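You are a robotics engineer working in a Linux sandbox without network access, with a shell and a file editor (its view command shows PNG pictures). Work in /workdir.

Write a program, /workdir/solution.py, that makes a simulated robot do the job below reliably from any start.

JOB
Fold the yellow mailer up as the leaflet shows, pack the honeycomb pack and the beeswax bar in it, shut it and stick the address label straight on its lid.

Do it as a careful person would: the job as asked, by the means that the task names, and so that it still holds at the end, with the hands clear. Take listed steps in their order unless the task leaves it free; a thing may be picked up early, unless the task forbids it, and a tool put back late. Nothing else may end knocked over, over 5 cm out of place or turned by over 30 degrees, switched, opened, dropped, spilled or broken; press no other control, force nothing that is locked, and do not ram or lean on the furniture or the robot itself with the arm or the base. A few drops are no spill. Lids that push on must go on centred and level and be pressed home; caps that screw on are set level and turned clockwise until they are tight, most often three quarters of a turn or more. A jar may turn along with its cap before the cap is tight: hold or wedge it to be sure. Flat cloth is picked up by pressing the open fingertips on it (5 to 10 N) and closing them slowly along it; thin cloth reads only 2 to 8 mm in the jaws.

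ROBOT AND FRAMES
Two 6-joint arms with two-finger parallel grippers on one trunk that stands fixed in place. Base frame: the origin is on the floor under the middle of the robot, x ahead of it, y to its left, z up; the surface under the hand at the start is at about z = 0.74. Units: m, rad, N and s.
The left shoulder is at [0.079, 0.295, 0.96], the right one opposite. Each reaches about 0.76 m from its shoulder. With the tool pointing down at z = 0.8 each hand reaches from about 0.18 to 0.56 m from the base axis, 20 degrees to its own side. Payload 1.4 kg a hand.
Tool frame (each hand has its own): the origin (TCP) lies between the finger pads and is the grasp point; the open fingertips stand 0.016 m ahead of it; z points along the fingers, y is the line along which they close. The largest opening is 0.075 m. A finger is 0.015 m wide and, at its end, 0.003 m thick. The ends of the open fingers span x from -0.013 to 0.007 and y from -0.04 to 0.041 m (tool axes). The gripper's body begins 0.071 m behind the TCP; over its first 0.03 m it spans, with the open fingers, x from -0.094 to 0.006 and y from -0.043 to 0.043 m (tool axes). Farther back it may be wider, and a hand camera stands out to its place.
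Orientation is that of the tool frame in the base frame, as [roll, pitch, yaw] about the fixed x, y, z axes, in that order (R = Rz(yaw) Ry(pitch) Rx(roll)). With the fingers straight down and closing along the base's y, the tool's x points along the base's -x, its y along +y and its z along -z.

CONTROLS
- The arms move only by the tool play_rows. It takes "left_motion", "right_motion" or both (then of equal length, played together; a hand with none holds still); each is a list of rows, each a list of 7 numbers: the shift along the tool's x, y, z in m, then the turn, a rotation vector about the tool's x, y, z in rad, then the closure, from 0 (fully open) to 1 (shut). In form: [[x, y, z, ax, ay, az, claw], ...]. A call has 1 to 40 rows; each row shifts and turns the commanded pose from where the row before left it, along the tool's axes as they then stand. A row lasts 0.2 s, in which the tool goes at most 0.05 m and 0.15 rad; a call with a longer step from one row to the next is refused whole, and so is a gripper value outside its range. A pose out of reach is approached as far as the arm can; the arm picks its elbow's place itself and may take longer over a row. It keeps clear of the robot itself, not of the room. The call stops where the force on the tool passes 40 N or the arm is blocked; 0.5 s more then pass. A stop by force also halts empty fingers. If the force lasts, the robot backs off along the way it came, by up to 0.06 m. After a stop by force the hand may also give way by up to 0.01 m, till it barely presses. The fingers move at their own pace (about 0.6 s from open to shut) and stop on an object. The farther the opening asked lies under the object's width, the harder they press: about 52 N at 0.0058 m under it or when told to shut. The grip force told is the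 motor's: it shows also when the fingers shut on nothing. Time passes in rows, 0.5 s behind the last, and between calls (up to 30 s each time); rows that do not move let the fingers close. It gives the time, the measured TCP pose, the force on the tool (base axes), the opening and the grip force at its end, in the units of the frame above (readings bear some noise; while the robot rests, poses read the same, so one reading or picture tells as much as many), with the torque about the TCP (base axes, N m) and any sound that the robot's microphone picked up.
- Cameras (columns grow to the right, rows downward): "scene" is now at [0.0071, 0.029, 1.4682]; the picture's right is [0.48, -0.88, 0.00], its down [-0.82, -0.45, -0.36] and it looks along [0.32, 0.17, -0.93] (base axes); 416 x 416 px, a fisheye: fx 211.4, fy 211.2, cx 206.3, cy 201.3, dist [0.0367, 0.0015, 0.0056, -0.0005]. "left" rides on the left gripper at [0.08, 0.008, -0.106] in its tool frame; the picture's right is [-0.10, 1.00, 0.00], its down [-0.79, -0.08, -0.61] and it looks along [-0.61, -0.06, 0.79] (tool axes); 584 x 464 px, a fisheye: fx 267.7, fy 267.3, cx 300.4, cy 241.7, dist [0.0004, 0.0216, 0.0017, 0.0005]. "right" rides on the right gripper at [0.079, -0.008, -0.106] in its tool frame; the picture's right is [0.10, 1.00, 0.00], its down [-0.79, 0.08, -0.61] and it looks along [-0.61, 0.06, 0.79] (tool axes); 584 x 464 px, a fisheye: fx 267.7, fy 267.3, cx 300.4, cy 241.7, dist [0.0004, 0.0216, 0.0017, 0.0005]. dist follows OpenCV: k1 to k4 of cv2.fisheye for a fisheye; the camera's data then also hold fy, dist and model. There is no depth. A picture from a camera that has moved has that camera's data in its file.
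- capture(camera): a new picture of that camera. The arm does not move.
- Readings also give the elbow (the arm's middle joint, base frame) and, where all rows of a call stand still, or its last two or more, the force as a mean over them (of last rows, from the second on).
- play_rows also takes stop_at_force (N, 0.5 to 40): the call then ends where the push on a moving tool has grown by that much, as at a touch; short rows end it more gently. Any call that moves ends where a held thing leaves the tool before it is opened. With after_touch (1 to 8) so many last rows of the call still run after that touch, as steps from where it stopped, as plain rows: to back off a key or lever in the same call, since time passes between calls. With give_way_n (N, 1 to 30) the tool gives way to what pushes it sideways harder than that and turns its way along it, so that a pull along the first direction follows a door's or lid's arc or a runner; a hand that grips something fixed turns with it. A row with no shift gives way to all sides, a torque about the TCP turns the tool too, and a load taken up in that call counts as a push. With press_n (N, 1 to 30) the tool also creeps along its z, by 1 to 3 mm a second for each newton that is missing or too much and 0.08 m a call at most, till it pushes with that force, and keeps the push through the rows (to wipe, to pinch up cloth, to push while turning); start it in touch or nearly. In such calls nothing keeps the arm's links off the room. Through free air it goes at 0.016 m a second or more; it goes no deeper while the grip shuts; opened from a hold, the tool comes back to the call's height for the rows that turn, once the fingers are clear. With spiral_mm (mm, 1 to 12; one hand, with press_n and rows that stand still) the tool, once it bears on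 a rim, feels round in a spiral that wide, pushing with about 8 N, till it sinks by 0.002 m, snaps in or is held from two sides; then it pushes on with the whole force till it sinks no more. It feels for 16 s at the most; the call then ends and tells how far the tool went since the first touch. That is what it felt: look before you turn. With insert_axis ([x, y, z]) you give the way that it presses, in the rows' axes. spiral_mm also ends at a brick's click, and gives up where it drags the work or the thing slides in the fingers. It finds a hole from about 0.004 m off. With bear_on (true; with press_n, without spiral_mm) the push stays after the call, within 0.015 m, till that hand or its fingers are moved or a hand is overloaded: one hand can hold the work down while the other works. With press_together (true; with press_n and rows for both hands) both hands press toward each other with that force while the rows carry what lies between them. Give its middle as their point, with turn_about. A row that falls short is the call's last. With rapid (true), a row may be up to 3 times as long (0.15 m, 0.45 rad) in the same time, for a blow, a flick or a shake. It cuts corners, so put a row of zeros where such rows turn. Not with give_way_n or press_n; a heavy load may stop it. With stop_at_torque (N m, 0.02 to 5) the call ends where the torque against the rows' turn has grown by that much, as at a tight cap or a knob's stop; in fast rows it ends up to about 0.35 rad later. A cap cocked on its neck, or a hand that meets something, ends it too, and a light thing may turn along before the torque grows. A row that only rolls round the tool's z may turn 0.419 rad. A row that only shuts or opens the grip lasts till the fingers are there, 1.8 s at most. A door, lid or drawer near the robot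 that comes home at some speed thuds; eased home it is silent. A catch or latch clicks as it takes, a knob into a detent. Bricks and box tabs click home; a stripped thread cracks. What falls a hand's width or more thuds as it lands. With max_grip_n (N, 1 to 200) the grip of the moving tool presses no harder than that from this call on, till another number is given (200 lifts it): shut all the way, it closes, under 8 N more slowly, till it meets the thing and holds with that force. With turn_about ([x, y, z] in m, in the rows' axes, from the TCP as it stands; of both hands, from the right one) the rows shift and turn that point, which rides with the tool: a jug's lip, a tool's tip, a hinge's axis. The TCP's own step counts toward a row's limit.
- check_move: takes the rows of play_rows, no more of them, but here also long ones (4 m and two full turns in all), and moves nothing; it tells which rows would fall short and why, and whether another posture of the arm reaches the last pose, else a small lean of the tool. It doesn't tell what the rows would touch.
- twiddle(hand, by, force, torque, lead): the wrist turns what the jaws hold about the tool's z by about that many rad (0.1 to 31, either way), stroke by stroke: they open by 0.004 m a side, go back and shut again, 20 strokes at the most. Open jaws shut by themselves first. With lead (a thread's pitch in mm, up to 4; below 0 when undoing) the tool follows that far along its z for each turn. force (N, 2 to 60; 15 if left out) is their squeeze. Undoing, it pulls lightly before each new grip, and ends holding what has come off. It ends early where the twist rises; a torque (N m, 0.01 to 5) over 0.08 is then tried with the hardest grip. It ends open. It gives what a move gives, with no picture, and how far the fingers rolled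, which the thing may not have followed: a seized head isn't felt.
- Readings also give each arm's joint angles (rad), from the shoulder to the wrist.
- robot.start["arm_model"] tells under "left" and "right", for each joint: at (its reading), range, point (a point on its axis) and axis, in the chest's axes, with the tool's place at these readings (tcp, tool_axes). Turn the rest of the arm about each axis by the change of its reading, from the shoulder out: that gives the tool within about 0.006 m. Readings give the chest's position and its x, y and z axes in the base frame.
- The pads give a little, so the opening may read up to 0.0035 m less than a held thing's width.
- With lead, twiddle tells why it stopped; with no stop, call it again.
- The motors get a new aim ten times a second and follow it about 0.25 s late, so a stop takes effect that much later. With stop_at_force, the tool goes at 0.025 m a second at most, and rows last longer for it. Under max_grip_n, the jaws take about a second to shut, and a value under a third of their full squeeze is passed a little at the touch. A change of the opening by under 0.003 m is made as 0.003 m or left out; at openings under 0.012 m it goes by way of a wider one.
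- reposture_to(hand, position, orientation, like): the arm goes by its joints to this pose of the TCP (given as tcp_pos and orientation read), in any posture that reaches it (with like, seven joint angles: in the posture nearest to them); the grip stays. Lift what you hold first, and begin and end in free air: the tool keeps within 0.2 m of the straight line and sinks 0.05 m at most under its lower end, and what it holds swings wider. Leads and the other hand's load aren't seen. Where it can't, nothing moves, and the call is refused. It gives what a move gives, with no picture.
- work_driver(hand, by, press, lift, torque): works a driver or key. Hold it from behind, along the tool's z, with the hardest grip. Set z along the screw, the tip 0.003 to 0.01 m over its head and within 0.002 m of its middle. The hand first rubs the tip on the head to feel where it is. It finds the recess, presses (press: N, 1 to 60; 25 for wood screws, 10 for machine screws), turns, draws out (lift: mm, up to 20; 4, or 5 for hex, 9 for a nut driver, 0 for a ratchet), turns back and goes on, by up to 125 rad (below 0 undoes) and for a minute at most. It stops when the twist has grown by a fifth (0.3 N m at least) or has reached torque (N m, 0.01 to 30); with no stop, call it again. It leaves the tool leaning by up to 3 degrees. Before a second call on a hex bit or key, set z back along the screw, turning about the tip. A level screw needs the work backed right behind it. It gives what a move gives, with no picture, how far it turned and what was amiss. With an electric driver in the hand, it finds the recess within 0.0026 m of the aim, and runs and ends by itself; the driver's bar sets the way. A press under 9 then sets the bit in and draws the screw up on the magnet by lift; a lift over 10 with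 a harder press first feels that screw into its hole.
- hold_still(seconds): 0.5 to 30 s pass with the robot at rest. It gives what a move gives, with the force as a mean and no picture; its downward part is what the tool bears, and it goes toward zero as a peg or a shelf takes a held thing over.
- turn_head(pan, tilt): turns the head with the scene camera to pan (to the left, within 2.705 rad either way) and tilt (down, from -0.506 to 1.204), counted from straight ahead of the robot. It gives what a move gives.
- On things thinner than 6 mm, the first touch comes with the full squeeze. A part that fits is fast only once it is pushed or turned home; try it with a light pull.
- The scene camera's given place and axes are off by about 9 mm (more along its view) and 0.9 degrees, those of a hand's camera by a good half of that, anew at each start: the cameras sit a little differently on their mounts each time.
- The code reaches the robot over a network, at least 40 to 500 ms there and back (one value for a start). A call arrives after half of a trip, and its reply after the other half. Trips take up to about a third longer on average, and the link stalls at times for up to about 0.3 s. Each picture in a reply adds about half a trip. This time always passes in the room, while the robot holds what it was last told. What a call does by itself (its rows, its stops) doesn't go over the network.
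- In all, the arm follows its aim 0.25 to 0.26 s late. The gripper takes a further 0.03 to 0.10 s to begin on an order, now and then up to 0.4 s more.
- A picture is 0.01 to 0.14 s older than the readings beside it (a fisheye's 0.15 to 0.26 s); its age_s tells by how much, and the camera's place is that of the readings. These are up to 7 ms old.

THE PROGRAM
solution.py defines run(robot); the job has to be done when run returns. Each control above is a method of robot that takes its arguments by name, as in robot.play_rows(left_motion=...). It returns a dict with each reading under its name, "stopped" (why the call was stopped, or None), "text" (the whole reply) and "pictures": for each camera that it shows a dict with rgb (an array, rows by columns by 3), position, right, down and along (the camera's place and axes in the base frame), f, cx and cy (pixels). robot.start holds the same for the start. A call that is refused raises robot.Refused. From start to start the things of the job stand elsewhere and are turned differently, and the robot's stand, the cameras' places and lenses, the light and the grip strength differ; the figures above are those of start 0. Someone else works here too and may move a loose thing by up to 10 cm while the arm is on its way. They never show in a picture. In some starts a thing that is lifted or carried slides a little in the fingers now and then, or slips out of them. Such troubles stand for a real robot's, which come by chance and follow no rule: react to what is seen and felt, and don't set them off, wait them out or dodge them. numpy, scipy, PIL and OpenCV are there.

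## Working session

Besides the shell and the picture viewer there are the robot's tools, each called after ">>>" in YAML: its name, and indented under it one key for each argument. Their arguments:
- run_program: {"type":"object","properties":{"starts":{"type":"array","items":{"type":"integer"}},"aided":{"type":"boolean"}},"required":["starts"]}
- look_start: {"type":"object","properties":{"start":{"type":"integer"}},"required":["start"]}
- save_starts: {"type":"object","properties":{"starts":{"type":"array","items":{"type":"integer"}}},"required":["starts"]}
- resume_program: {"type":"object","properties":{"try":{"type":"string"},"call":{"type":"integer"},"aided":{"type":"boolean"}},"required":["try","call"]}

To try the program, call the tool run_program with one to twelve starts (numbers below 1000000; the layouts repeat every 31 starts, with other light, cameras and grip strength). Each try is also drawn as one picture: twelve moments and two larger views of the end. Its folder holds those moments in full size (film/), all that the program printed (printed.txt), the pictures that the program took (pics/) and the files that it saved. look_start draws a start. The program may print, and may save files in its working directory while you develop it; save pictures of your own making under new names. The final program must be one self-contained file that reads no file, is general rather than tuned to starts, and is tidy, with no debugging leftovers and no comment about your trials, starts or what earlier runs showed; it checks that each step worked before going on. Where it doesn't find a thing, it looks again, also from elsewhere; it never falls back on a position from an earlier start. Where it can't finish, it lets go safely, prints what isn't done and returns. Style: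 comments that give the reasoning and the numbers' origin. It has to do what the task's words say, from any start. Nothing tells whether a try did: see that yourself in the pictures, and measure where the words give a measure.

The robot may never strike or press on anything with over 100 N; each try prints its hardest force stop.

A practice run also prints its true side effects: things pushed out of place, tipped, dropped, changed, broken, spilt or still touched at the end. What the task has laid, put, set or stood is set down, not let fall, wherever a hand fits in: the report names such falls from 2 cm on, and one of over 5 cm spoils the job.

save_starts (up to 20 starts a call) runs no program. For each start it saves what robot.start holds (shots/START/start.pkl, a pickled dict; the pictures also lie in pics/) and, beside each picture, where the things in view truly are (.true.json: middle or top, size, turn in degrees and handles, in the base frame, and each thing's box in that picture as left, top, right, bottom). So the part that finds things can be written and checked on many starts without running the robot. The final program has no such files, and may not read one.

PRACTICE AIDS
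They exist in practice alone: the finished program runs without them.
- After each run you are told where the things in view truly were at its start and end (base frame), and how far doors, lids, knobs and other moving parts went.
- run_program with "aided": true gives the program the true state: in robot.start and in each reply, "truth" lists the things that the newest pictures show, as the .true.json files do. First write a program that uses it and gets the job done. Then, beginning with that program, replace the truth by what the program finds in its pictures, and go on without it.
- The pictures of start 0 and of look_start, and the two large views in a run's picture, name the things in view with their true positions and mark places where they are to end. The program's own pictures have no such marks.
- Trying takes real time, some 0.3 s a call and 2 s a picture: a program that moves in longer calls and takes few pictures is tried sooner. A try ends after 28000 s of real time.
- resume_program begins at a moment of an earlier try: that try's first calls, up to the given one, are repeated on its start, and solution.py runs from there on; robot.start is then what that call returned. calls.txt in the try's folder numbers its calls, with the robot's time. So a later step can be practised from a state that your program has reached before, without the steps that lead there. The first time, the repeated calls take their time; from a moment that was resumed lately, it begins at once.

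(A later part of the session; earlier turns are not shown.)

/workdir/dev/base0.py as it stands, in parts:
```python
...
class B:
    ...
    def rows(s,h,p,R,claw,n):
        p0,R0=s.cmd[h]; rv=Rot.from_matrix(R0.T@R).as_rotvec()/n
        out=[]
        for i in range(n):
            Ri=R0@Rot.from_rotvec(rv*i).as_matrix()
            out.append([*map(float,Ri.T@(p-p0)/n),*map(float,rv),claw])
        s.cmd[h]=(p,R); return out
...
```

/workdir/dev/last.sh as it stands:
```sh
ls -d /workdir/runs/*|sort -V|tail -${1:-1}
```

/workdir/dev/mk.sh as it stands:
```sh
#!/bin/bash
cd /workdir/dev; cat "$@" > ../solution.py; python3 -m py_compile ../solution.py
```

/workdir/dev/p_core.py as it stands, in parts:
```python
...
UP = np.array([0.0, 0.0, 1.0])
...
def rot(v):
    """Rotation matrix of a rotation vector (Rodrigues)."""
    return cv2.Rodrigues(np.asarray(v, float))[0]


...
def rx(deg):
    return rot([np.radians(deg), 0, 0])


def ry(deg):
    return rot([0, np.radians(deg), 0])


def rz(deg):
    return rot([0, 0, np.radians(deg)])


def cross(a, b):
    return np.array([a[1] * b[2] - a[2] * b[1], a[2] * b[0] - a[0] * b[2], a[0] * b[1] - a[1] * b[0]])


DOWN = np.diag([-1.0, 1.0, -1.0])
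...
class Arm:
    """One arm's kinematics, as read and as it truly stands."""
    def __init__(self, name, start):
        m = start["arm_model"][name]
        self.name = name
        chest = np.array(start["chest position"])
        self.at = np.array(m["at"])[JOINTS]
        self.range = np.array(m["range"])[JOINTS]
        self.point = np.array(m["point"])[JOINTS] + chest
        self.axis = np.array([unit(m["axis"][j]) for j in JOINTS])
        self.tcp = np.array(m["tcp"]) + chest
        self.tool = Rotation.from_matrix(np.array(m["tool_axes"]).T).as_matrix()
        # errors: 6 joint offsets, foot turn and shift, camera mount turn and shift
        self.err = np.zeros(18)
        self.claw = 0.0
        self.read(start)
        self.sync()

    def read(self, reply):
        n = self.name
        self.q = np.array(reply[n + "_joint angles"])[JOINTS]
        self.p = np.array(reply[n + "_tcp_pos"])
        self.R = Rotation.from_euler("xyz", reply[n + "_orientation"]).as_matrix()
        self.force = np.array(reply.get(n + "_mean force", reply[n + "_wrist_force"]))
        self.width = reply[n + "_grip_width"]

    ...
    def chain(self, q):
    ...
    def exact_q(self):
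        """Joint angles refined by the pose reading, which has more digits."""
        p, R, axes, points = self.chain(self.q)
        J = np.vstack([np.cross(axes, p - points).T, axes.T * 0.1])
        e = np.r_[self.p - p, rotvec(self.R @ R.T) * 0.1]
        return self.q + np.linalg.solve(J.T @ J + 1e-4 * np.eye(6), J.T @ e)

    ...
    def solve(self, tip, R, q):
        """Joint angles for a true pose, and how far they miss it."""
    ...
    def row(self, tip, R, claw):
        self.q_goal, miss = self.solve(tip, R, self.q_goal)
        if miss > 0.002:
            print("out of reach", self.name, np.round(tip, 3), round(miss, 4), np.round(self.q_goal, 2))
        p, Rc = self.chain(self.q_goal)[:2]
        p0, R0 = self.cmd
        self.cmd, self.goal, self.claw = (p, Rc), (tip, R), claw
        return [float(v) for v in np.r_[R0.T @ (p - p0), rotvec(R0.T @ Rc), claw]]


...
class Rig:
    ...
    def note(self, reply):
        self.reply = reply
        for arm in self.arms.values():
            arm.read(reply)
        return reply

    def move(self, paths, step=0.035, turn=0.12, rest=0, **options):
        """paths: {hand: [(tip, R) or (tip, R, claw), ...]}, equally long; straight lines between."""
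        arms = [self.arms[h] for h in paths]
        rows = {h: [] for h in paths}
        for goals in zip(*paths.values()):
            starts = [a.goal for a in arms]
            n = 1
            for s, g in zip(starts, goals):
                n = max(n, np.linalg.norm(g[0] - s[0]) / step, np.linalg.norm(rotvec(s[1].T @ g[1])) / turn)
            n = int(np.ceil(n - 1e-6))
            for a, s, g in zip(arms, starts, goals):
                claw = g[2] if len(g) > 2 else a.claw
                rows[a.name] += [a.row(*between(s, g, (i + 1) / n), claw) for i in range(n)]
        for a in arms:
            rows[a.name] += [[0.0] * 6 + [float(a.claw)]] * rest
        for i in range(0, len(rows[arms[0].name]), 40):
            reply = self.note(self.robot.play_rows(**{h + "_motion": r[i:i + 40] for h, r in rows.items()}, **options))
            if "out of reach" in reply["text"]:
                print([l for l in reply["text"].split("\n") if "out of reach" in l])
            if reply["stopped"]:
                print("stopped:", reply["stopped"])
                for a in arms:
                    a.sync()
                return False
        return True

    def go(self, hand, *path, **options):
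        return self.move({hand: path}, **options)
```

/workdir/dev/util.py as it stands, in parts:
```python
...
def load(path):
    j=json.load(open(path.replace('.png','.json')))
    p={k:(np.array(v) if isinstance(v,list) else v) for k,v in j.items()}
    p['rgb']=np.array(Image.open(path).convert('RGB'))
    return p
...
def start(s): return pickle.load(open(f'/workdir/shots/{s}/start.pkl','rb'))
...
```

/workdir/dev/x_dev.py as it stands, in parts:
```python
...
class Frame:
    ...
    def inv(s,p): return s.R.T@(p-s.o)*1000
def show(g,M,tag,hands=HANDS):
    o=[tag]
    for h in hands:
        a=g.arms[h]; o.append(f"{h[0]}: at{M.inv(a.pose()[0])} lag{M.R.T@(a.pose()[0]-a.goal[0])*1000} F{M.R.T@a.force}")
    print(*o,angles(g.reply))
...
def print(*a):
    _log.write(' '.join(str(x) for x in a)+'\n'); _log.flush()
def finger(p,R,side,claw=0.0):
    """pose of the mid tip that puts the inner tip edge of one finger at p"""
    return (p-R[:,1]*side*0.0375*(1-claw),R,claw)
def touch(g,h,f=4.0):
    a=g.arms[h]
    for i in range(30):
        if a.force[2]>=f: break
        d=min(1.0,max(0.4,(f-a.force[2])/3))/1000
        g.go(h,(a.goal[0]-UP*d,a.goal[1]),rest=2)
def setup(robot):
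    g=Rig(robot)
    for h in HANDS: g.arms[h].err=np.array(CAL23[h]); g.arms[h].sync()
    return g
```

```bash
cd /workdir; cat $(dev/last.sh)/log.txt | sed 's/M=.*t0//'
```

```text
out of reach left [0.5 0.1 0.8] 0.0196 [0.4 1.3 0.4 1.4 1.6 0.4]
out of reach left [0.5 0.1 0.8] 0.0321 [0.4 1.3 0.4 1.3 1.6 0.4]
out of reach left [0.5 0.1 0.8] 0.0298 [0.3 1.3 0.4 1.3 1.5 0.4]
out of reach left [0.5 0.1 0.8] 0.0208 [0.3 1.4 0.4 1.3 1.4 0.3]
out of reach left [0.5 0.1 0.8] 0.0126 [0.3 1.4 0.4 1.2 1.3 0.3]
out of reach left [0.5 0.1 0.8] 0.0112 [0.3 1.4 0.4 1.2 1.3 0.3]
out of reach left [0.5 0.1 0.8] 0.0111 [0.3 1.4 0.4 1.2 1.3 0.3]
out of reach left [0.5 0.1 0.8] 0.011 [0.3 1.4 0.4 1.2 1.3 0.3]
out of reach left [0.5 0.1 0.8] 0.011 [0.3 1.4 0.4 1.2 1.3 0.3]
out of reach left [0.5 0.1 0.8] 0.0109 [0.3 1.4 0.4 1.2 1.3 0.3]
out of reach left [0.5 0.1 0.8] 0.0109 [0.3 1.4 0.4 1.2 1.3 0.3]
z 0.7266666666666532
touch l: at[-109.7  175.9   15.6] lag[ -3.9 -11.7   2.1] F[1.1 5.4 4.5] 
out of reach left [0.5 0.1 0.8] 0.0116 [0.3 1.4 0.4 1.2 1.3 0.3]
out of reach left [0.5 0.1 0.8] 0.0123 [0.3 1.4 0.4 1.2 1.3 0.3]
out of reach left [0.5 0.1 0.8] 0.0131 [0.3 1.4 0.4 1.2 1.3 0.3]
out of reach left [0.5 0.1 0.8] 0.0138 [0.3 1.4 0.4 1.2 1.3 0.3]
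in l: at[-106.   174.5   14.6] lag[-13.3 -13.1   1. ] F[-4.   2.2  6.1] 
out of reach left [0.5 0.1 0.8] 0.0142 [0.3 1.4 0.4 1.2 1.3 0.3]
out of reach left [0.5 0.1 0.8] 0.0146 [0.3 1.4 0.4 1.2 1.3 0.3]
a10 l: at[-100.4  173.6   17.7] lag[ -8.2 -13.9  -3.6] F[-0.4  0.9 -1.1] 
out of reach left [0.5 0.1 0.8] 0.0151 [0.3 1.4 0.4 1.2 1.3 0.3]
out of reach left [0.5 0.1 0.8] 0.0156 [0.3 1.4 0.4 1.2 1.3 0.3]
a20 l: at[-97.8 172.7  23.4] lag[ -7.5 -14.8  -4.8] F[ 0.3  1.7 -1.8] 
out of reach left [0.5 0.1 0.8] 0.0163 [0.3 1.4 0.4 1.2 1.3 0.3]
out of reach left [0.5 0.1 0.8] 0.017 [0.3 1.4 0.4 1.2 1.3 0.3]
a30 l: at[-94.6 172.5  30.3] lag[ -7.3 -15.   -4.4] F[-0.5  0.7 -0.7] 
out of reach left [0.5 0.1 0.8] 0.0179 [0.3 1.4 0.4 1.2 1.3 0.3]
out of reach left [0.5 0.1 0.8] 0.0187 [0.3 1.4 0.4 1.2 1.3 0.3]
out of reach left [0.5 0.1 0.8] 0.0196 [0.3 1.4 0.4 1.2 1.3 0.3]
a45 l: at[-89.  169.2  38.3] lag[ -8.3 -18.4  -4.8] F[-0.4 -0.4 -1. ] 
out of reach left [0.5 0.1 0.8] 0.0189 [0.3 1.3 0.4 1.3 1.3 0.3]
out of reach left [0.5 0.1 0.8] 0.0182 [0.3 1.3 0.4 1.3 1.3 0.3]
out of reach left [0.5 0.1 0.8] 0.0162 [0.3 1.3 0.4 1.3 1.3 0.3]
out of reach left [0.5 0.1 0.8] 0.0142 [0.3 1.4 0.4 1.3 1.3 0.3]
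out of reach left [0.5 0.1 0.8] 0.0124 [0.3 1.4 0.4 1.2 1.3 0.3]
out of reach left [0.5 0.1 0.8] 0.0108 [0.3 1.4 0.4 1.2 1.3 0.3]
free l: at[-114.8  176.6   24.6] lag[ -4. -11.   0.] F[ 0.1 -0.7  1.4] 
out of reach left [0.5 0.1 0.8] 0.0114 [0.3 1.6 0.1 1.4 1.3 0.3]
out of reach left [0.5 0.1 0.8] 0.0134 [0.3 1.6 0.1 1.4 1.3 0.3]
out of reach left [0.5 0.1 0.8] 0.0151 [0.3 1.6 0.1 1.4 1.3 0.3]
out of reach left [0.5 0.1 0.8] 0.0169 [0.3 1.6 0.1 1.4 1.3 0.3]
out of reach left [0.5 0.1 0.8] 0.0176 [0.3 1.6 0.1 1.4 1.3 0.3]
out of reach left [0.5 0.1 0.8] 0.0188 [0.3 1.6 0.1 1.4 1.3 0.3]
out of reach left [0.5 0.1 0.8] 0.0202 [0.3 1.5 0.1 1.4 1.3 0.3]
out of reach left [0.5 0.1 0.8] 0.0218 [0.3 1.5 0.1 1.4 1.3 0.4]
out of reach left [0.5 0.1 0.8] 0.0236 [0.3 1.5 0.1 1.4 1.3 0.4]
top60 l: at[-79.7 166.7  39.4] lag[ -8.7 -20.9  -5.2] F[ 0.   1.3 -1.3] 
out of reach left [0.5 0.1 0.8] 0.0217 [0.3 1.5 0.1 1.4 1.3 0.4]
out of reach left [0.5 0.1 0.8] 0.0199 [0.3 1.5 0.1 1.4 1.3 0.3]
out of reach left [0.5 0.1 0.8] 0.0184 [0.3 1.6 0.1 1.4 1.3 0.3]
out of reach left [0.5 0.1 0.8] 0.0163 [0.3 1.5 0.1 1.4 1.3 0.3]
out of reach left [0.5 0.1 0.8] 0.0143 [0.3 1.5 0.1 1.4 1.3 0.3]
free l: at[-112.2  174.4   36.3] lag[ -4.2 -13.2  -4. ] F[ 3.1  6.4 -1.5] 
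later l: at[-112.3  174.3   36.3] lag[ -4.3 -13.2  -4. ] F[ 1.4  4.6 -1.2] 
out of reach left [0.5 0.1 0.8] 0.013 [0.3 1.6 0.1 1.4 1.3 0.3]
out of reach left [0.5 0.1 0.8] 0.0106 [0.3 1.6 0.  1.4 1.3 0.3]
out of reach left [0.5 0.1 0.8] 0.0125 [0.3 1.6 0.  1.4 1.3 0.3]
out of reach left [0.5 0.1 0.8] 0.0142 [0.3 1.6 0.  1.4 1.3 0.3]
out of reach left [0.5 0.1 0.8] 0.0161 [0.3 1.6 0.  1.4 1.3 0.3]
out of reach left [0.5 0.1 0.8] 0.0167 [0.3 1.6 0.  1.4 1.3 0.3]
out of reach left [0.5 0.1 0.8] 0.0179 [0.3 1.6 0.  1.4 1.3 0.3]
out of reach left [0.5 0.1 0.8] 0.0193 [0.3 1.6 0.  1.4 1.3 0.3]
out of reach left [0.5 0.1 0.8] 0.0209 [0.3 1.6 0.  1.4 1.3 0.4]
out of reach left [0.5 0.1 0.8] 0.0227 [0.3 1.5 0.  1.4 1.3 0.4]
out of reach left [0.5 0.1 0.8] 0.0246 [0.3 1.5 0.  1.4 1.3 0.4]
out of reach left [0.5 0.1 0.8] 0.0265 [0.3 1.5 0.  1.4 1.3 0.4]
out of reach left [0.5 0.  0.8] 0.0285 [0.4 1.5 0.  1.4 1.3 0.4]
top90 l: at[-66.  160.7  42.5] lag[-12.7 -26.8  -7.6] F[ 1.1  3.  -0.5]  Lw=1
out of reach left [0.5 0.1 0.8] 0.0267 [0.3 1.5 0.  1.4 1.3 0.4]
out of reach left [0.5 0.1 0.8] 0.0247 [0.3 1.5 0.  1.4 1.3 0.4]
out of reach left [0.5 0.1 0.8] 0.0227 [0.3 1.5 0.  1.4 1.3 0.4]
out of reach left [0.5 0.1 0.8] 0.0208 [0.3 1.5 0.  1.4 1.3 0.4]
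out of reach left [0.5 0.1 0.8] 0.0191 [0.3 1.6 0.  1.4 1.3 0.3]
out of reach left [0.5 0.1 0.8] 0.0176 [0.3 1.6 0.  1.4 1.3 0.3]
out of reach left [0.5 0.1 0.8] 0.0154 [0.3 1.6 0.  1.4 1.3 0.3]
out of reach left [0.5 0.1 0.8] 0.0134 [0.3 1.6 0.  1.5 1.3 0.3]
free l: at[-112.6  174.5   36. ] lag[ -4.7 -13.1  -4.3] F[-1.7 -3.9  0.5]  Lw=1
later l: at[-112.5  175.2   36.9] lag[ -4.5 -12.3  -3.4] F[-0.2 -2.2 -0.4]  Lw=1
out of reach left [0.5 0.1 0.8] 0.0121 [0.3 1.6 0.  1.4 1.3 0.3]
out of reach left [0.5 0.1 0.8] 0.0101 [0.3 1.4 0.5 1.2 1.3 0.3]
out of reach left [0.5 0.1 0.8] 0.0117 [0.3 1.4 0.5 1.2 1.3 0.3]
out of reach left [0.5 0.1 0.8] 0.0134 [0.3 1.4 0.5 1.2 1.3 0.3]
out of reach left [0.5 0.1 0.8] 0.0152 [0.3 1.4 0.5 1.2 1.3 0.3]
out of reach left [0.5 0.1 0.8] 0.0159 [0.3 1.4 0.5 1.2 1.3 0.3]
out of reach left [0.5 0.1 0.8] 0.0171 [0.3 1.4 0.5 1.2 1.3 0.3]
out of reach left [0.5 0.1 0.8] 0.0185 [0.3 1.4 0.5 1.2 1.3 0.4]
out of reach left [0.5 0.1 0.8] 0.0201 [0.3 1.3 0.5 1.2 1.3 0.4]
out of reach left [0.5 0.1 0.8] 0.0219 [0.3 1.3 0.5 1.2 1.3 0.4]
out of reach left [0.5 0.1 0.8] 0.0238 [0.3 1.3 0.5 1.2 1.3 0.4]
out of reach left [0.5 0.1 0.8] 0.0257 [0.3 1.3 0.5 1.2 1.3 0.4]
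out of reach left [0.5 0.  0.8] 0.0276 [0.4 1.3 0.5 1.2 1.3 0.4]
out of reach left [0.5 0.  0.8] 0.0295 [0.4 1.3 0.5 1.2 1.3 0.4]
out of reach left [0.5 0.  0.8] 0.0312 [0.4 1.3 0.5 1.2 1.3 0.4]
out of reach left [0.5 0.  0.8] 0.0327 [0.4 1.3 0.5 1.2 1.3 0.4]
top120 l: at[-48.1 156.   42.4] lag[-13.1 -31.6  -3.7] F[-1.8 -4.1  1. ] 
out of reach left [0.5 0.  0.8] 0.0317 [0.4 1.3 0.5 1.2 1.3 0.4]
out of reach left [0.5 0.  0.8] 0.0298 [0.4 1.3 0.5 1.2 1.3 0.4]
out of reach left [0.5 0.  0.8] 0.0279 [0.4 1.3 0.5 1.2 1.3 0.4]
out of reach left [0.5 0.1 0.8] 0.0259 [0.3 1.3 0.5 1.2 1.3 0.4]
out of reach left [0.5 0.1 0.8] 0.0238 [0.3 1.3 0.5 1.2 1.3 0.4]
out of reach left [0.5 0.1 0.8] 0.0219 [0.3 1.3 0.5 1.2 1.3 0.4]
out of reach left [0.5 0.1 0.8] 0.02 [0.3 1.3 0.5 1.2 1.3 0.4]
out of reach left [0.5 0.1 0.8] 0.0182 [0.3 1.4 0.5 1.2 1.3 0.3]
out of reach left [0.5 0.1 0.8] 0.0168 [0.3 1.4 0.5 1.2 1.3 0.3]
out of reach left [0.5 0.1 0.8] 0.0146 [0.3 1.4 0.5 1.2 1.3 0.3]
out of reach left [0.5 0.1 0.8] 0.0126 [0.3 1.3 0.5 1.2 1.3 0.3]
free l: at[-112.4  173.8   35.4] lag[ -4.5 -13.8  -4.9] F[ 2.5  5.3 -1.3] 
later l: at[-112.5  173.9   35.6] lag[ -4.6 -13.7  -4.7] F[ 1.   3.5 -1.4] 
out of reach left [0.5 0.1 0.8] 0.0113 [0.3 1.4 0.5 1.2 1.3 0.3]
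out of reach left [0.5 0.1 0.8] 0.0624 [0.3 1.4 0.4 1.2 1.3 0.3]
out of reach left [0.5 0.1 0.8] 0.0121 [0.3 1.4 0.4 1.2 1.3 0.3]
out of reach left [0.5 0.1 0.8] 0.0138 [0.3 1.4 0.4 1.2 1.3 0.3]
out of reach left [0.5 0.1 0.8] 0.0157 [0.3 1.4 0.4 1.2 1.3 0.3]
out of reach left [0.5 0.1 0.8] 0.0163 [0.3 1.4 0.4 1.2 1.3 0.3]
out of reach left [0.5 0.1 0.8] 0.0175 [0.3 1.4 0.4 1.2 1.3 0.3]
out of reach left [0.5 0.1 0.8] 0.0189 [0.3 1.4 0.4 1.2 1.3 0.3]
out of reach left [0.5 0.1 0.8] 0.0205 [0.3 1.4 0.4 1.2 1.3 0.4]
out of reach left [0.5 0.1 0.8] 0.0223 [0.3 1.3 0.4 1.2 1.3 0.4]
out of reach left [0.5 0.1 0.8] 0.0242 [0.3 1.3 0.4 1.2 1.3 0.4]
out of reach left [0.5 0.1 0.8] 0.0261 [0.3 1.3 0.4 1.2 1.3 0.4]
out of reach left [0.5 0.  0.8] 0.0281 [0.4 1.3 0.4 1.2 1.3 0.4]
out of reach left [0.5 0.  0.8] 0.0299 [0.4 1.3 0.4 1.2 1.3 0.4]
out of reach left [0.5 0.  0.8] 0.0316 [0.4 1.3 0.4 1.2 1.3 0.4]
out of reach left [0.5 0.  0.8] 0.0332 [0.4 1.3 0.4 1.2 1.3 0.4]
out of reach left [0.5 0.  0.8] 0.0345 [0.4 1.4 0.4 1.2 1.3 0.4]
out of reach left [0.5 0.  0.8] 0.0356 [0.4 1.4 0.4 1.2 1.3 0.5]
out of reach left [0.5 0.  0.8] 0.0363 [0.4 1.4 0.4 1.2 1.3 0.5]
top150 l: at[-36.2 153.9  30.7] lag[-14.8 -33.7  -2.8] F[-0.   0.1  0.8] 
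out of reach left [0.5 0.  0.8] 0.0362 [0.4 1.4 0.4 1.2 1.3 0.5]
out of reach left [0.5 0.  0.8] 0.0351 [0.4 1.4 0.4 1.2 1.3 0.5]
out of reach left [0.5 0.  0.8] 0.0337 [0.4 1.3 0.4 1.2 1.3 0.4]
out of reach left [0.5 0.  0.8] 0.0321 [0.4 1.3 0.4 1.2 1.3 0.4]
out of reach left [0.5 0.  0.8] 0.0303 [0.4 1.3 0.4 1.2 1.3 0.4]
out of reach left [0.5 0.  0.8] 0.0283 [0.4 1.3 0.4 1.2 1.3 0.4]
out of reach left [0.5 0.1 0.8] 0.0263 [0.3 1.3 0.4 1.2 1.3 0.4]
out of reach left [0.5 0.1 0.8] 0.0243 [0.3 1.3 0.4 1.2 1.3 0.4]
out of reach left [0.5 0.1 0.8] 0.0223 [0.3 1.3 0.4 1.2 1.3 0.4]
out of reach left [0.5 0.1 0.8] 0.0204 [0.3 1.4 0.4 1.2 1.3 0.4]
out of reach left [0.5 0.1 0.8] 0.0187 [0.3 1.4 0.4 1.2 1.3 0.3]
out of reach left [0.5 0.1 0.8] 0.0172 [0.3 1.4 0.4 1.2 1.3 0.3]
out of reach left [0.5 0.1 0.8] 0.015 [0.3 1.4 0.4 1.2 1.3 0.3]
out of reach left [0.5 0.1 0.8] 0.013 [0.3 1.4 0.4 1.3 1.3 0.3]
free l: at[-111.   174.7   35.6] lag[ -3.  -12.8  -4.8] F[ 2.3  6.4 -1.4] 
later l: at[-111.1  174.7   35.5] lag[ -3.1 -12.9  -4.8] F[ 1.2  4.1 -1. ] 
later l: at[-111.4  174.8   36.5] lag[ -3.4 -12.7  -3.8] F[ 0.7  2.3 -0.7] 
203.98410940170288
```

```bash
cd /workdir/dev
python3 - <<'E'
s=open('p_core.py').read()
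s=s.replace('''        if miss > 0.002:
            print("out of reach", self.name, np.round(tip, 3), round(miss, 4), np.round(self.q_goal, 2))
''','''        self.miss = max(self.miss, miss)
''').replace("        self.claw = 0.0\n","        self.claw = 0.0\n        self.miss = 0.0\n")
s=s.replace('''            rows[a.name] += [[0.0] * 6''','''            if a.miss > 0.002:
                print("out of reach", a.name, np.round(a.goal[0] * 1000), round(a.miss, 4), np.degrees(a.q_goal))
            a.miss = 0.0
            rows[a.name] += [[0.0] * 6''')
open('p_core.py','w').write(s)
E
cat > dry.py <<'E'
"""kinematic stand-in for the robot: checks reach and row limits, counts time"""
import sys,os,pickle,importlib.util,numpy as np
from scipy.spatial.transform import Rotation as Rot
os.makedirs('/tmp/dry',exist_ok=True);os.chdir('/tmp/dry')
def loadsol(path='/workdir/solution.py'):
    sp=importlib.util.spec_from_file_location('sol',path);m=importlib.util.module_from_spec(sp);sp.loader.exec_module(m);return m
class Fake:
    class Refused(Exception): pass
    def __init__(s,S,start):
        s.S=S;s.start=start;s.r=dict(start);s.r['truth']=start.get('truth',[]);s.t=0;s.n=0
        s.a={h:S.Arm(h,start) for h in('left','right')}
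    def play_rows(s,left_motion=None,right_motion=None,**k):
        s.n+=1
        for h,rows in(('left',left_motion),('right',right_motion)):
            if not rows: continue
            assert len(rows)<=40
            a=s.a[h];p,R=a.cmd
            for r in rows:
                r=np.array(r);assert np.linalg.norm(r[:3])<=0.05 and np.linalg.norm(r[3:6])<=0.15,r
                p=p+R@r[:3];R=R@s.S.rot(r[3:6]);a.q,_=a.solve(p+R@s.S.TIP,R,a.q)
            a.cmd=(p,R);w=0.075*(1-rows[-1][6])
            low=min((p+R@[x,y*w/2,0.016])[2] for x in(-.005,.005) for y in(-1,1))
            q=list(a.q);q.insert(2,0)
            s.r.update({h+'_tcp_pos':list(p),h+'_orientation':list(Rot.from_matrix(R).as_euler('xyz')),h+'_joint angles':q,h+'_grip_width':w,h+'_wrist_force':[0,0,max(0,(0.742-low)*3000)]})
        s.t+=0.2*len(left_motion or right_motion)+0.8
        s.r.update(stopped=None,text='',time=s.t);return dict(s.r)
    def hold_still(s,seconds): s.t+=seconds;return dict(s.r)
    def turn_head(s,**k): return dict(s.r)
    def capture(s,camera): return dict(s.r)
if __name__=='__main__':
    S=loadsol();f=Fake(S,pickle.load(open(f'/workdir/shots/{sys.argv[1]}/start.pkl','rb')))
    S.run(f);print('time',f.t,'calls',f.n)
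    os.system('grep "out of reach" log.txt | head -8')
E
cat > e.py <<'E'
def run(robot):
    t0=time.time()
    g=setup(robot)
    M=Frame(0.359,-0.012,-89.3)
    robot.turn_head(pan=0,tilt=1.2)
    RR=rz(60)@ry(-20)@DOWN
    Y=-84
    g.move({'left':[finger(M.p(-154,Y,40),DOWN,1)],'right':[(M.p(70,-85,40),RR,1)]})
    robot.capture(camera='scene')
    g.go('right',(M.p(70,-85,8),RR),rest=2); touch(g,'right',15)
    L=g.arms['left']
    R=rx(-20)@DOWN
    def arc(a,r,off=0):
        a=np.radians(a); return finger(M.p(-94.7-r*np.cos(a)-off*np.sin(a),Y,1.3+r*np.sin(a)-off*np.cos(a)),R,1)
    g.go('left',finger(M.p(-154,Y,20),R,1),finger(M.p(-154,Y,2),R,1),rest=2)
    touch(g,'left',4.0)
    z=M.inv(L.goal[0]+R[:,1]*0.0375)[2]
    print('z',z); show(g,M,'touch',['left'])
    g.go('left',finger(M.p(-141,Y,z),R,1),step=0.004,rest=2); show(g,M,'in',['left'])
    for a in (10,20,30,45):
        g.go('left',arc(a,46),step=0.004,rest=2); show(g,M,f'a{a}',['left'])
    robot.capture(camera='left')
    g.go('left',arc(45,66),arc(10,66),step=0.01,rest=2); show(g,M,'free',['left'])
    for top in (60,90,120,150):
        g.go('left',arc(8,66),arc(10,40),*[arc(a,40,1.5) for a in range(20,top+1,10)],step=0.01,rest=2); show(g,M,f'top{top}',['left'])
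        if top>100: robot.capture(camera='left')
        g.go('left',*[arc(a,42,1.5) for a in range(top-10,20,-10)],arc(25,66),step=0.02); show(g,M,f'free',['left'])
        g.note(robot.hold_still(seconds=2)); show(g,M,f'later',['left'])
    g.note(robot.hold_still(seconds=15)); show(g,M,f'later',['left'])
    print(time.time()-t0)
E
./mk.sh p_core.py x_dev.py e.py; python3 dry.py 23
```

```text
time 85.99999999999997 calls 30
```

>>> run_program:
  starts: [23]
  aided: true

```text
start 23: the program ran to its end; ended at 88 s after 38 calls; force stops 0; side effects: hp mailer front is still touched; picture: runs/011_start23/film.png
truly, at the start (base frame, m): yellow mailer middle [0.359, -0.012, 0.741], turned -89.0 degrees; honeycomb pack middle [0.346, 0.441, 0.753], turned -119.0 degrees; yellow mailer inside top [0.363, -0.011, 0.743], turned -89.0 degrees; beeswax bar middle [0.333, 0.31, 0.75], turned 158.0 degrees; address label middle [0.385, -0.329, 0.815], turned -125.0 degrees; yellow mailer right outer wall middle [0.36, -0.139, 0.741], turned to -0.0 degrees (shut 90.0, open 0.0); yellow mailer right front ear middle [0.274, -0.133, 0.741], turned to -0.0 degrees (shut 90.0, open 0.0); yellow mailer right wall top middle [0.361, -0.171, 0.741], turned to 0.0 degrees (shut 90.0, open 0.0); yellow mailer front wall middle [0.271, -0.012, 0.741], turned to 0.0 degrees (shut 90.0, open 0.0); yellow mailer right inner wall middle [0.361, -0.203, 0.741], turned to 0.0 degrees (shut 90.0, open 0.0); yellow mailer right back ear middle [0.447, -0.132, 0.741], turned to 0.0 degrees (shut 90.0, open 0.0); yellow mailer back wall middle [0.447, -0.011, 0.741], turned to -0.0 degrees (shut 90.0, open 0.0); yellow mailer left inner wall middle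 [0.357, 0.18, 0.741], turned to 0.0 degrees (shut 90.0, open 0.0); yellow mailer left front ear middle [0.271, 0.109, 0.741], turned to -0.0 degrees (shut 90.0, open 0.0); yellow mailer left outer wall middle [0.358, 0.116, 0.741], turned to -0.0 degrees (shut 90.0, open 0.0); yellow mailer right lid wing middle [0.536, -0.118, 0.741], turned to 0.0 degrees (shut 90.0, open 0.0)
truly, at the end (base frame, m): yellow mailer middle [0.359, -0.011, 0.742], turned -89.0 degrees; honeycomb pack middle [0.346, 0.441, 0.753], turned -119.0 degrees; yellow mailer inside top [0.363, -0.011, 0.743], turned -89.0 degrees; beeswax bar middle [0.333, 0.31, 0.75], turned 158.0 degrees; yellow mailer right front ear middle [0.274, -0.133, 0.742], turned to 0.0 degrees (shut 90.0, open 0.0); yellow mailer left front ear middle [0.271, 0.109, 0.742], turned to -0.0 degrees (shut 90.0, open 0.0); yellow mailer front wall middle [0.272, -0.012, 0.741], turned to 0.0 degrees (shut 90.0, open 0.0); yellow mailer left outer wall middle [0.358, 0.116, 0.742], turned to -0.0 degrees (shut 90.0, open 0.0); yellow mailer right outer wall middle [0.361, -0.139, 0.742], turned to 0.0 degrees (shut 90.0, open 0.0); yellow mailer left wall top middle [0.357, 0.149, 0.742], turned to 0.0 degrees (shut 90.0, open 0.0); yellow mailer left inner wall middle [0.357, 0.18, 0.742], turned to 0.0 degrees (shut 90.0, open 0.0); yellow mailer right wall top middle [0.361, -0.171, 0.742], turned to -0.0 degrees (shut 90.0, open 0.0); yellow mailer right inner wall middle [0.361, -0.203, 0.742], turned to -0.0 degrees (shut 90.0, open 0.0); yellow mailer left back ear middle [0.445, 0.111, 0.742], turned to -0.0 degrees (shut 90.0, open 0.0); yellow mailer right back ear middle [0.447, -0.131, 0.742], turned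 to -0.0 degrees (shut 90.0, open 0.0); yellow mailer back wall middle [0.447, -0.01, 0.742], turned to -0.0 degrees (shut 90.0, open 0.0)
truly, parts that move: yellow mailer right outer wall turns from 90 (shut) to 0 (open) degrees: -0 at the start, -0 to -0 on the way, 0 at the end; yellow mailer right front ear turns from 90 (shut) to 0 (open) degrees: -0 at the start, -0 to -0 on the way, 0 at the end; yellow mailer right wall top turns from 90 (shut) to 0 (open) degrees: 0 at the start, 0 to 0 on the way, -0 at the end; yellow mailer front wall turns from 90 (shut) to 0 (open) degrees: 0 at the start, 0 to 0 on the way, 0 at the end; yellow mailer right inner wall turns from 90 (shut) to 0 (open) degrees: 0 at the start, 0 to 0 on the way, -0 at the end; yellow mailer right back ear turns from 90 (shut) to 0 (open) degrees: 0 at the start, 0 to 0 on the way, -0 at the end; yellow mailer back wall turns from 90 (shut) to 0 (open) degrees: -0 at the start, -0 to -0 on the way, -0 at the end; yellow mailer left inner wall turns from 90 (shut) to 0 (open) degrees: 0 at the start, 0 to 0 on the way, 0 at the end
```

```bash
cd /workdir; cat $(dev/last.sh)/log.txt | sed 's/M=.*t0//' | head -40
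```

```text
z -0.46666666666650425
touch l: at[-120.2  -84.9   13.1] lag[-1.4 -0.5  0.8] F[-0.9 -1.3  5.4] 
in l: at[-117.2  -86.2   11.4] lag[-11.4  -1.8  -1. ] F[-7.  0. 11.] 
a10 l: at[-107.5  -83.9   20.2] lag[-2.8  0.5 -1.9] F[-0.2  0.6 -1.9] 
a20 l: at[-104.8  -83.4   27.7] lag[-2.1  1.1 -2.2] F[-0.2  0.3 -2.5] 
a30 l: at[-100.7  -83.3   34.9] lag[-1.4  1.1 -2.2] F[-0.2 -0.  -2.3] 
a45 l: at[-92.9 -83.3  44.9] lag[-0.9  1.1 -1.8] F[-0.5  0.6 -2.1] 
free l: at[-124.8  -83.6   25.7] lag[-0.3  0.8  0.1] F[ 0.7 -0.3  1.8] 
top60 l: at[-79.9 -84.2  48.5] lag[0.8 0.3 0.4] F[-0.6  0.2 -1.6] 
free l: at[-119.   -82.8   41.5] lag[ 0.2  1.6 -0.5] F[ 0.9  2.2 -1.2] 
later l: at[-119.3  -83.3   41.6] lag[-0.   1.1 -0.4] F[ 1.5  1.9 -1.5] 
top90 l: at[-60.5 -84.5  55.6] lag[ 0.4 -0.   1.4] F[-2.3 -2.2  1. ] 
free l: at[-120.3  -83.5   41.7] lag[-1.   0.9 -0.3] F[ 2.2  2.2 -2.2] 
later l: at[-120.3  -83.6   41.6] lag[-1.   0.8 -0.4] F[ 1.5  1.9 -1.5] 
top120 l: at[-42.4 -86.6  51.3] lag[-1.7 -2.1  1.8] F[-2.2 -1.8  1.1] 
free l: at[-120.7  -83.7   41.5] lag[-1.5  0.8 -0.5] F[ 2.4  1.1 -0.8] 
later l: at[-121.2  -83.5   41.7] lag[-1.9  1.  -0.3] F[ 1.7  1.9 -1.2] 
top150 l: at[-27.4 -86.3  37. ] lag[-1.8 -1.9  1.6] F[-2.3 -1.8  1.6] 
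free l: at[-121.1  -84.    42.6] lag[-1.8  0.4  0.6] F[-1.  -3.3 -0.2] 
later l: at[-121.2  -83.5   43.1] lag[-1.9  0.9  1.1] F[ 0.2 -0.5  0.2] 
later l: at[-121.2  -83.6   43.1] lag[-1.9  0.8  1.1] F[ 0.2 -0.5  0.1] 
144.02882862091064
```

```bash
cd /workdir/dev; cat >> x_dev.py <<'E'
REC=[]
_note=Rig.note
def note(s,reply):
    _note(s,reply)
    REC.append({h:(a.q_goal.copy(),a.exact_q(),a.force.copy(),np.array(reply[h+'_torque'])) for h,a in s.arms.items()})
    if len(REC)%5==0: pickle.dump(REC,open('rec.pkl','wb'))
    return reply
Rig.note=note
def catch(g,h,d,M,push=4.5):
    a=g.arms[h]
    for i in range(12):
        fz=a.force[2]; fd=-a.force@d
        if fd>push and fz<0.6*fd: break
        dz=np.clip((fz-1.5)/4,-0.5,1.2)/1000
        g.go(h,(a.goal[0]+d*(0.0025 if fd<push else 0)+UP*dz,a.goal[1]),rest=2); show(g,M,'catch',[h])
E
python3 - <<'E'
s=open('e.py').read()
s=s.replace("""g.go('left',finger(M.p(-141,Y,z),R,1),step=0.004,rest=2); show(g,M,'in',['left'])""","catch(g,'left',M.R[:,0],M)")
s=s.replace("    for a in (10,20,30,45):\n        g.go('left',arc(a,46)","    for a in (5,10,20,30,45):\n        g.go('left',arc(a,45)")
s=s.replace("    robot.capture(camera='left')\n    g.go('left',arc(45,66)","    robot.capture(camera='left')\n    g.go('left',arc(45,66)")
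open('e.py','w').write(s)
E
./mk.sh p_core.py x_dev.py e.py; python3 dry.py 23
```

```text
time 101.99999999999997 calls 42
```

>>> run_program:
  starts: [23]
  aided: true

```text
start 23: the program ran to its end; ended at 95 s after 44 calls; force stops 0; side effects: hp mailer front is still touched; picture: runs/012_start23/film.png
truly, at the start (base frame, m): yellow mailer middle [0.359, -0.012, 0.741], turned -89.0 degrees; honeycomb pack middle [0.346, 0.441, 0.753], turned -119.0 degrees; yellow mailer inside top [0.363, -0.011, 0.743], turned -89.0 degrees; beeswax bar middle [0.333, 0.31, 0.75], turned 158.0 degrees; address label middle [0.385, -0.329, 0.815], turned -125.0 degrees; yellow mailer right outer wall middle [0.36, -0.139, 0.741], turned to -0.0 degrees (shut 90.0, open 0.0); yellow mailer right front ear middle [0.274, -0.133, 0.741], turned to -0.0 degrees (shut 90.0, open 0.0); yellow mailer right wall top middle [0.361, -0.171, 0.741], turned to 0.0 degrees (shut 90.0, open 0.0); yellow mailer front wall middle [0.271, -0.012, 0.741], turned to 0.0 degrees (shut 90.0, open 0.0); yellow mailer right inner wall middle [0.361, -0.203, 0.741], turned to 0.0 degrees (shut 90.0, open 0.0); yellow mailer right back ear middle [0.447, -0.132, 0.741], turned to 0.0 degrees (shut 90.0, open 0.0); yellow mailer back wall middle [0.447, -0.011, 0.741], turned to -0.0 degrees (shut 90.0, open 0.0); yellow mailer left inner wall middle [0.357, 0.18, 0.741], turned to 0.0 degrees (shut 90.0, open 0.0); yellow mailer left front ear middle [0.271, 0.109, 0.741], turned to -0.0 degrees (shut 90.0, open 0.0); yellow mailer left outer wall middle [0.358, 0.116, 0.741], turned to -0.0 degrees (shut 90.0, open 0.0); yellow mailer right lid wing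 middle [0.536, -0.118, 0.741], turned to 0.0 degrees (shut 90.0, open 0.0)
truly, at the end (base frame, m): yellow mailer middle [0.359, -0.011, 0.742], turned -89.0 degrees; honeycomb pack middle [0.346, 0.441, 0.753], turned -119.0 degrees; yellow mailer inside top [0.363, -0.011, 0.743], turned -89.0 degrees; beeswax bar middle [0.333, 0.31, 0.75], turned 158.0 degrees; yellow mailer right front ear middle [0.274, -0.133, 0.742], turned to 0.0 degrees (shut 90.0, open 0.0); yellow mailer left front ear middle [0.271, 0.109, 0.742], turned to 0.2 degrees (shut 90.0, open 0.0); yellow mailer front wall middle [0.272, -0.012, 0.741], turned to 0.0 degrees (shut 90.0, open 0.0); yellow mailer left outer wall middle [0.358, 0.116, 0.742], turned to -0.0 degrees (shut 90.0, open 0.0); yellow mailer right outer wall middle [0.361, -0.139, 0.742], turned to 0.0 degrees (shut 90.0, open 0.0); yellow mailer left wall top middle [0.357, 0.149, 0.742], turned to 0.0 degrees (shut 90.0, open 0.0); yellow mailer left inner wall middle [0.357, 0.18, 0.742], turned to 0.0 degrees (shut 90.0, open 0.0); yellow mailer right wall top middle [0.361, -0.171, 0.742], turned to -0.0 degrees (shut 90.0, open 0.0); yellow mailer right inner wall middle [0.361, -0.203, 0.742], turned to -0.0 degrees (shut 90.0, open 0.0); yellow mailer left back ear middle [0.445, 0.111, 0.742], turned to -0.0 degrees (shut 90.0, open 0.0); yellow mailer right back ear middle [0.447, -0.131, 0.742], turned to -0.0 degrees (shut 90.0, open 0.0); yellow mailer back wall middle [0.447, -0.01, 0.742], turned to -0.0 degrees (shut 90.0, open 0.0)
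truly, parts that move: yellow mailer right outer wall turns from 90 (shut) to 0 (open) degrees: -0 at the start, -0 to -0 on the way, 0 at the end; yellow mailer right front ear turns from 90 (shut) to 0 (open) degrees: -0 at the start, -0 to -0 on the way, 0 at the end; yellow mailer right wall top turns from 90 (shut) to 0 (open) degrees: 0 at the start, 0 to 0 on the way, -0 at the end; yellow mailer front wall turns from 90 (shut) to 0 (open) degrees: 0 at the start, 0 to 0 on the way, 0 at the end; yellow mailer right inner wall turns from 90 (shut) to 0 (open) degrees: 0 at the start, 0 to 0 on the way, -0 at the end; yellow mailer right back ear turns from 90 (shut) to 0 (open) degrees: 0 at the start, 0 to 0 on the way, -0 at the end; yellow mailer back wall turns from 90 (shut) to 0 (open) degrees: -0 at the start, -0 to -0 on the way, -0 at the end; yellow mailer left inner wall turns from 90 (shut) to 0 (open) degrees: 0 at the start, 0 to 0 on the way, 0 at the end
```

```bash
cd /workdir; cat $(dev/last.sh)/log.txt | sed 's/M=.*t0//' | head -40
```

```text
z -0.6466666666665732
touch l: at[-119.9  -84.7   13. ] lag[-1.1 -0.3  0.8] F[-0.7 -1.1  5.4] 
catch l: at[-118.4  -84.8   13.1] lag[-2.1 -0.3 -0. ] F[-3.1 -1.9  3. ] 
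catch l: at[-117.7  -85.3   12.8] lag[-4.  -0.9 -0.7] F[-4.6 -2.   4.8] 
catch l: at[-117.8  -85.1   13. ] lag[-4.1 -0.7 -1.3] F[-1.8  0.5  1.6] 
catch l: at[-113.3  -83.7   13.8] lag[-2.   0.7 -0.5] F[-1.4 -2.2  1.6] 
catch l: at[-112.4  -83.7   13. ] lag[-3.6  0.7 -1.4] F[-3.5 -2.   1.6] 
catch l: at[-112.   -83.8   12.7] lag[-5.7  0.6 -1.7] F[-4.6 -1.9  2. ] 
a5 l: at[-111.5  -83.8   14.2] lag[-7.2  0.7 -3.8] F[-3.7  1.4 -2.4]  LFe=2
a10 l: at[-111.2  -83.8   17.4] lag[-7.4  0.6 -4.5] F[-3.1  1.1 -2.9]  LFe=5
a20 l: at[-109.9  -83.9   25.5] lag[-8.2  0.6 -4.1] F[-3.2  0.8 -2.5]  LFe=13
a30 l: at[-100.8  -84.    34.4] lag[-2.3  0.5 -2.2] F[-0.3  0.7 -2.3] 
a45 l: at[-91.9 -83.6  44.4] lag[-0.7  0.8 -1.5] F[-0.5  0.1 -1.6] 
free l: at[-125.   -83.8   26. ] lag[-0.5  0.7  0.4] F[ 0.6 -0.3  1.7] 
top60 l: at[-79.8 -85.   47.9] lag[ 1.  -0.6 -0.1] F[-0.5 -0.1 -2.2] 
free l: at[-118.9  -83.5   41.8] lag[ 0.4  0.9 -0.2] F[ 2.2  2.8 -1.6] 
later l: at[-119.   -83.6   41.8] lag[ 0.3  0.8 -0.2] F[ 1.6  1.9 -1.3] 
top90 l: at[-60.3 -84.2  56. ] lag[0.7 0.2 1.8] F[-2.2 -2.6  0.4] 
free l: at[-119.6  -83.5   41.4] lag[-0.4  0.9 -0.6] F[ 1.8  3.4 -2.4] 
later l: at[-119.6  -83.6   41.3] lag[-0.4  0.8 -0.7] F[ 1.4  2.1 -1.4] 
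top120 l: at[-41.7 -86.1  51.1] lag[-1.  -1.6  1.6] F[-1.9 -1.6  1.1] 
free l: at[-120.4  -83.1   41.5] lag[-1.1  1.4 -0.5] F[ 2.2  2.3 -2.1] 
later l: at[-120.6  -83.5   41.7] lag[-1.3  1.  -0.3] F[ 1.4  2.  -1.2] 
top150 l: at[-27.3 -86.5  37.3] lag[-1.7 -2.1  1.9] F[-3.4 -2.   1.8] 
free l: at[-120.3  -84.1   41.6] lag[-1.   0.3 -0.4] F[ 2.2  3.1 -1.7] 
later l: at[-120.4  -84.1   41.6] lag[-1.1  0.3 -0.4] F[ 1.5  1.9 -1.6] 
later l: at[-120.6  -84.3   41.7] lag[-1.3  0.1 -0.3] F[ 1.   1.1 -1.1] 
134.18770170211792
```

```bash
cd /workdir/dev; cat > kfit.py <<'E'
import pickle,numpy as np,sys
from dry import loadsol
S=loadsol()
st=pickle.load(open('/workdir/shots/23/start.pkl','rb'))
np.set_printoptions(precision=2,suppress=True,linewidth=150)
T=[];D=[]
for f in sys.argv[1:]:
  for r in pickle.load(open(f,'rb')):
    for h in S.HANDS:
        a=S.Arm(h,st);qg,q,F,Tq=r[h]
        p,R,ax,pt=a.chain(q)
        T.append(np.cross(ax,p-pt)@F+ax@Tq);D.append(q-qg)
T=np.array(T);D=np.array(D)
for j in range(6):
    k=(T[:,j]@D[:,j])/(D[:,j]@D[:,j]);print(j,'K',round(k,1),'tau range',T[:,j].min().round(2),T[:,j].max().round(2),'resid',(T[:,j]-k*D[:,j]).std().round(3),'fit',np.polyfit(D[:,j],T[:,j],1))
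E
python3 kfit.py $(./last.sh)/rec.pkl
```

```text
0 K -18.2 tau range -1.0 0.22 resid 0.225 fit [ 9.17 -0.18]
1 K 264.3 tau range -4.01 0.87 resid 0.755 fit [265.26   0.01]
2 K -50.4 tau range -1.58 1.39 resid 0.787 fit [-70.07  -0.43]
3 K 32.5 tau range -0.92 1.0 resid 0.281 fit [36.68 -0.06]
4 K 10.5 tau range -0.17 0.76 resid 0.135 fit [11.63 -0.02]
5 K 6.6 tau range -0.26 0.09 resid 0.043 fit [ 7.45 -0.03]
```

```bash
cd /workdir/dev; cat > kfit2.py <<'E'
import pickle,numpy as np,sys
from dry import loadsol
S=loadsol()
st=pickle.load(open('/workdir/shots/23/start.pkl','rb'))
np.set_printoptions(precision=2,suppress=True,linewidth=170)
for i,r in enumerate(pickle.load(open(sys.argv[1],'rb'))[:26]):
    h='right' if i<9 else 'left'
    a=S.Arm(h,st);qg,q,F,Tq=r[h]
    p,R,ax,pt=a.chain(q)
    print(h[0],np.round((q-qg)*1000,1),np.cross(ax,p-pt)@F+ax@Tq,F,Tq)
E
python3 kfit2.py $(./last.sh)/rec.pkl
```

```text
r [ 1.2 -8.5  2.3  0.4  8.8 11.1] [-0.34 -0.32 -0.3  -0.05  0.18  0.01] [ 0.8 -0.5  1.2] [-0.05  0.03 -0.06]
r [ 2.3 -3.1  3.4 -3.9  7.7 12. ] [-0.12 -0.48 -0.42 -0.12  0.06  0.03] [0.38 0.07 1.57] [-0.03  0.01 -0.05]
r [ 2.3 -6.8  3.3 -0.   7.7 11.9] [-0.16 -0.44 -0.27 -0.03  0.08  0.  ] [ 0.25 -0.39  1.71] [-0.02  0.01 -0.02]
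r [ 2.  -4.8  2.8  0.4  8.  11.5] [-0.02 -0.04  0.43  0.33  0.02  0.05] [-1.05 -0.99  1.31] [-0.05  0.01 -0.04]
r [ 2.2 -2.8  1.6 -0.4  8.1 11.7] [ 0.05 -0.37 -0.03  0.13 -0.06  0.04] [-0.56 -0.3   2.  ] [-0.04  0.07 -0.01]
r [ 3.7 -5.2  2.1  1.7  7.6 10.3] [-0.23 -0.63  0.37  0.42  0.07  0.05] [-1.35 -2.26  3.97] [ 0.03  0.01 -0.05]
r [ 3.1 -7.7  0.8  6.4  7.6  9.6] [-0.1  -1.52  0.48  0.76 -0.06  0.08] [-3.16 -3.71  8.81] [ 0.06  0.05 -0.02]
r [  3.  -11.1   0.9   9.8   7.5   9.6] [-0.3  -2.05  0.11  0.7   0.08  0.06] [-2.66 -4.06 10.8 ] [-0.01  0.05 -0.04]
r [  2.7 -13.6   1.5  11.8   7.4   9.3] [-0.16 -3.64 -0.78  0.56  0.01  0.06] [-3.38 -4.15 16.9 ] [-0.05  0.02 -0.03]
l [ 3.8 -3.8 -1.   4.2 13.1  8.1] [ 0.02 -0.47 -0.33  0.01 -0.1   0.05] [ 0.14 -0.25  1.88] [0.07 0.03 0.01]
l [ 2.4 -2.3 -1.4  6.6  9.9  3. ] [ 0.22 -0.09  0.5   0.43 -0.13  0.  ] [-1.67  0.43  1.71] [0.07 0.   0.  ]
l [ 2.4 -3.1 -0.5  6.5  9.9  2.9] [ 0.07 -0.33 -0.06  0.11 -0.12  0.05] [-0.44 -0.03  1.67] [0.03 0.01 0.02]
l [ 2.4 -4.4 -0.7  8.1  9.9  2.9] [-0.06 -0.76 -0.16  0.23 -0.07  0.  ] [-0.51  0.75  3.7 ] [ 0.12 -0.02 -0.01]
l [ 2.4 -5.4 -0.9  9.4  9.9  2.9] [ 0.07 -1.04 -0.14  0.41 -0.16  0.03] [-1.08  0.67  5.38] [ 0.22  0.   -0.01]
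l [-0.6 -1.3 -2.2 10.7  8.9 -3.3] [-0.29 -0.15  0.94  0.75  0.08 -0.1 ] [-1.96  3.09  2.99] [ 0.03 -0.01 -0.01]
l [-0.9 -0.7 -2.4 16.1 15.  -9. ] [-0.56 -0.42  1.06  1.    0.22 -0.17] [-2.02  4.59  4.84] [ 0.12  0.01 -0.04]
l [-0.5  0.7 -1.3 12.4 16.8 -8.8] [-0.44 -0.28 -0.01  0.16  0.22 -0.08] [0.52 1.76 1.61] [ 0.08  0.03 -0.04]
l [ 0.5  0.3 -3.5  7.7 13.  -3. ] [ 0.17  0.05  0.85  0.58 -0.08 -0.09] [-2.2   1.38  1.6 ] [ 0.02 -0.04 -0.04]
l [-1.4  2.8 -4.4 10.8 16.2 -9.9] [-0.34  0.22  1.23  0.77  0.22 -0.17] [-2.06  3.52  1.56] [ 0.01 -0.06 -0.02]
l [ -3.3   0.8  -2.5  14.2  22.6 -14.2] [-0.57  0.22  1.39  0.91  0.3  -0.19] [-2.    4.55  2.  ] [ 0.   -0.02 -0.02]
l [ -2.1   6.6  -3.2  13.4  31.9 -16.6] [-1.    0.73  0.62  0.11  0.76 -0.26] [ 1.32  3.71 -2.43] [-0.01 -0.05 -0.06]
l [ -2.4   9.1  -2.9  11.3  31.5 -18.9] [-0.83  0.87  0.69  0.12  0.73 -0.23] [ 1.09  3.1  -2.9 ] [ 0.05 -0.04 -0.05]
l [ -3.2   6.4  -2.4  15.2  34.1 -18.2] [-0.83  0.79  0.76  0.17  0.69 -0.21] [ 0.81  3.26 -2.49] [ 0.02 -0.06 -0.03]
l [-0.   7.8 -5.1  6.5 11.9 -6.1] [-0.19  0.51  0.16 -0.14  0.33 -0.08] [ 0.73  0.27 -2.29] [ 0.06 -0.07 -0.02]
l [ 1.8  5.4 -3.7  0.7  8.3 -3.7] [-0.11  0.44  0.34  0.01  0.23 -0.07] [ 0.08  0.47 -1.62] [ 0.03 -0.06 -0.01]
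l [ 1.3 -1.9 -2.4  4.7  7.6  4.5] [ 0.16 -0.42 -0.25  0.02 -0.17  0.06] [-0.32 -0.58  1.72] [ 0.04 -0.01  0.02]
```

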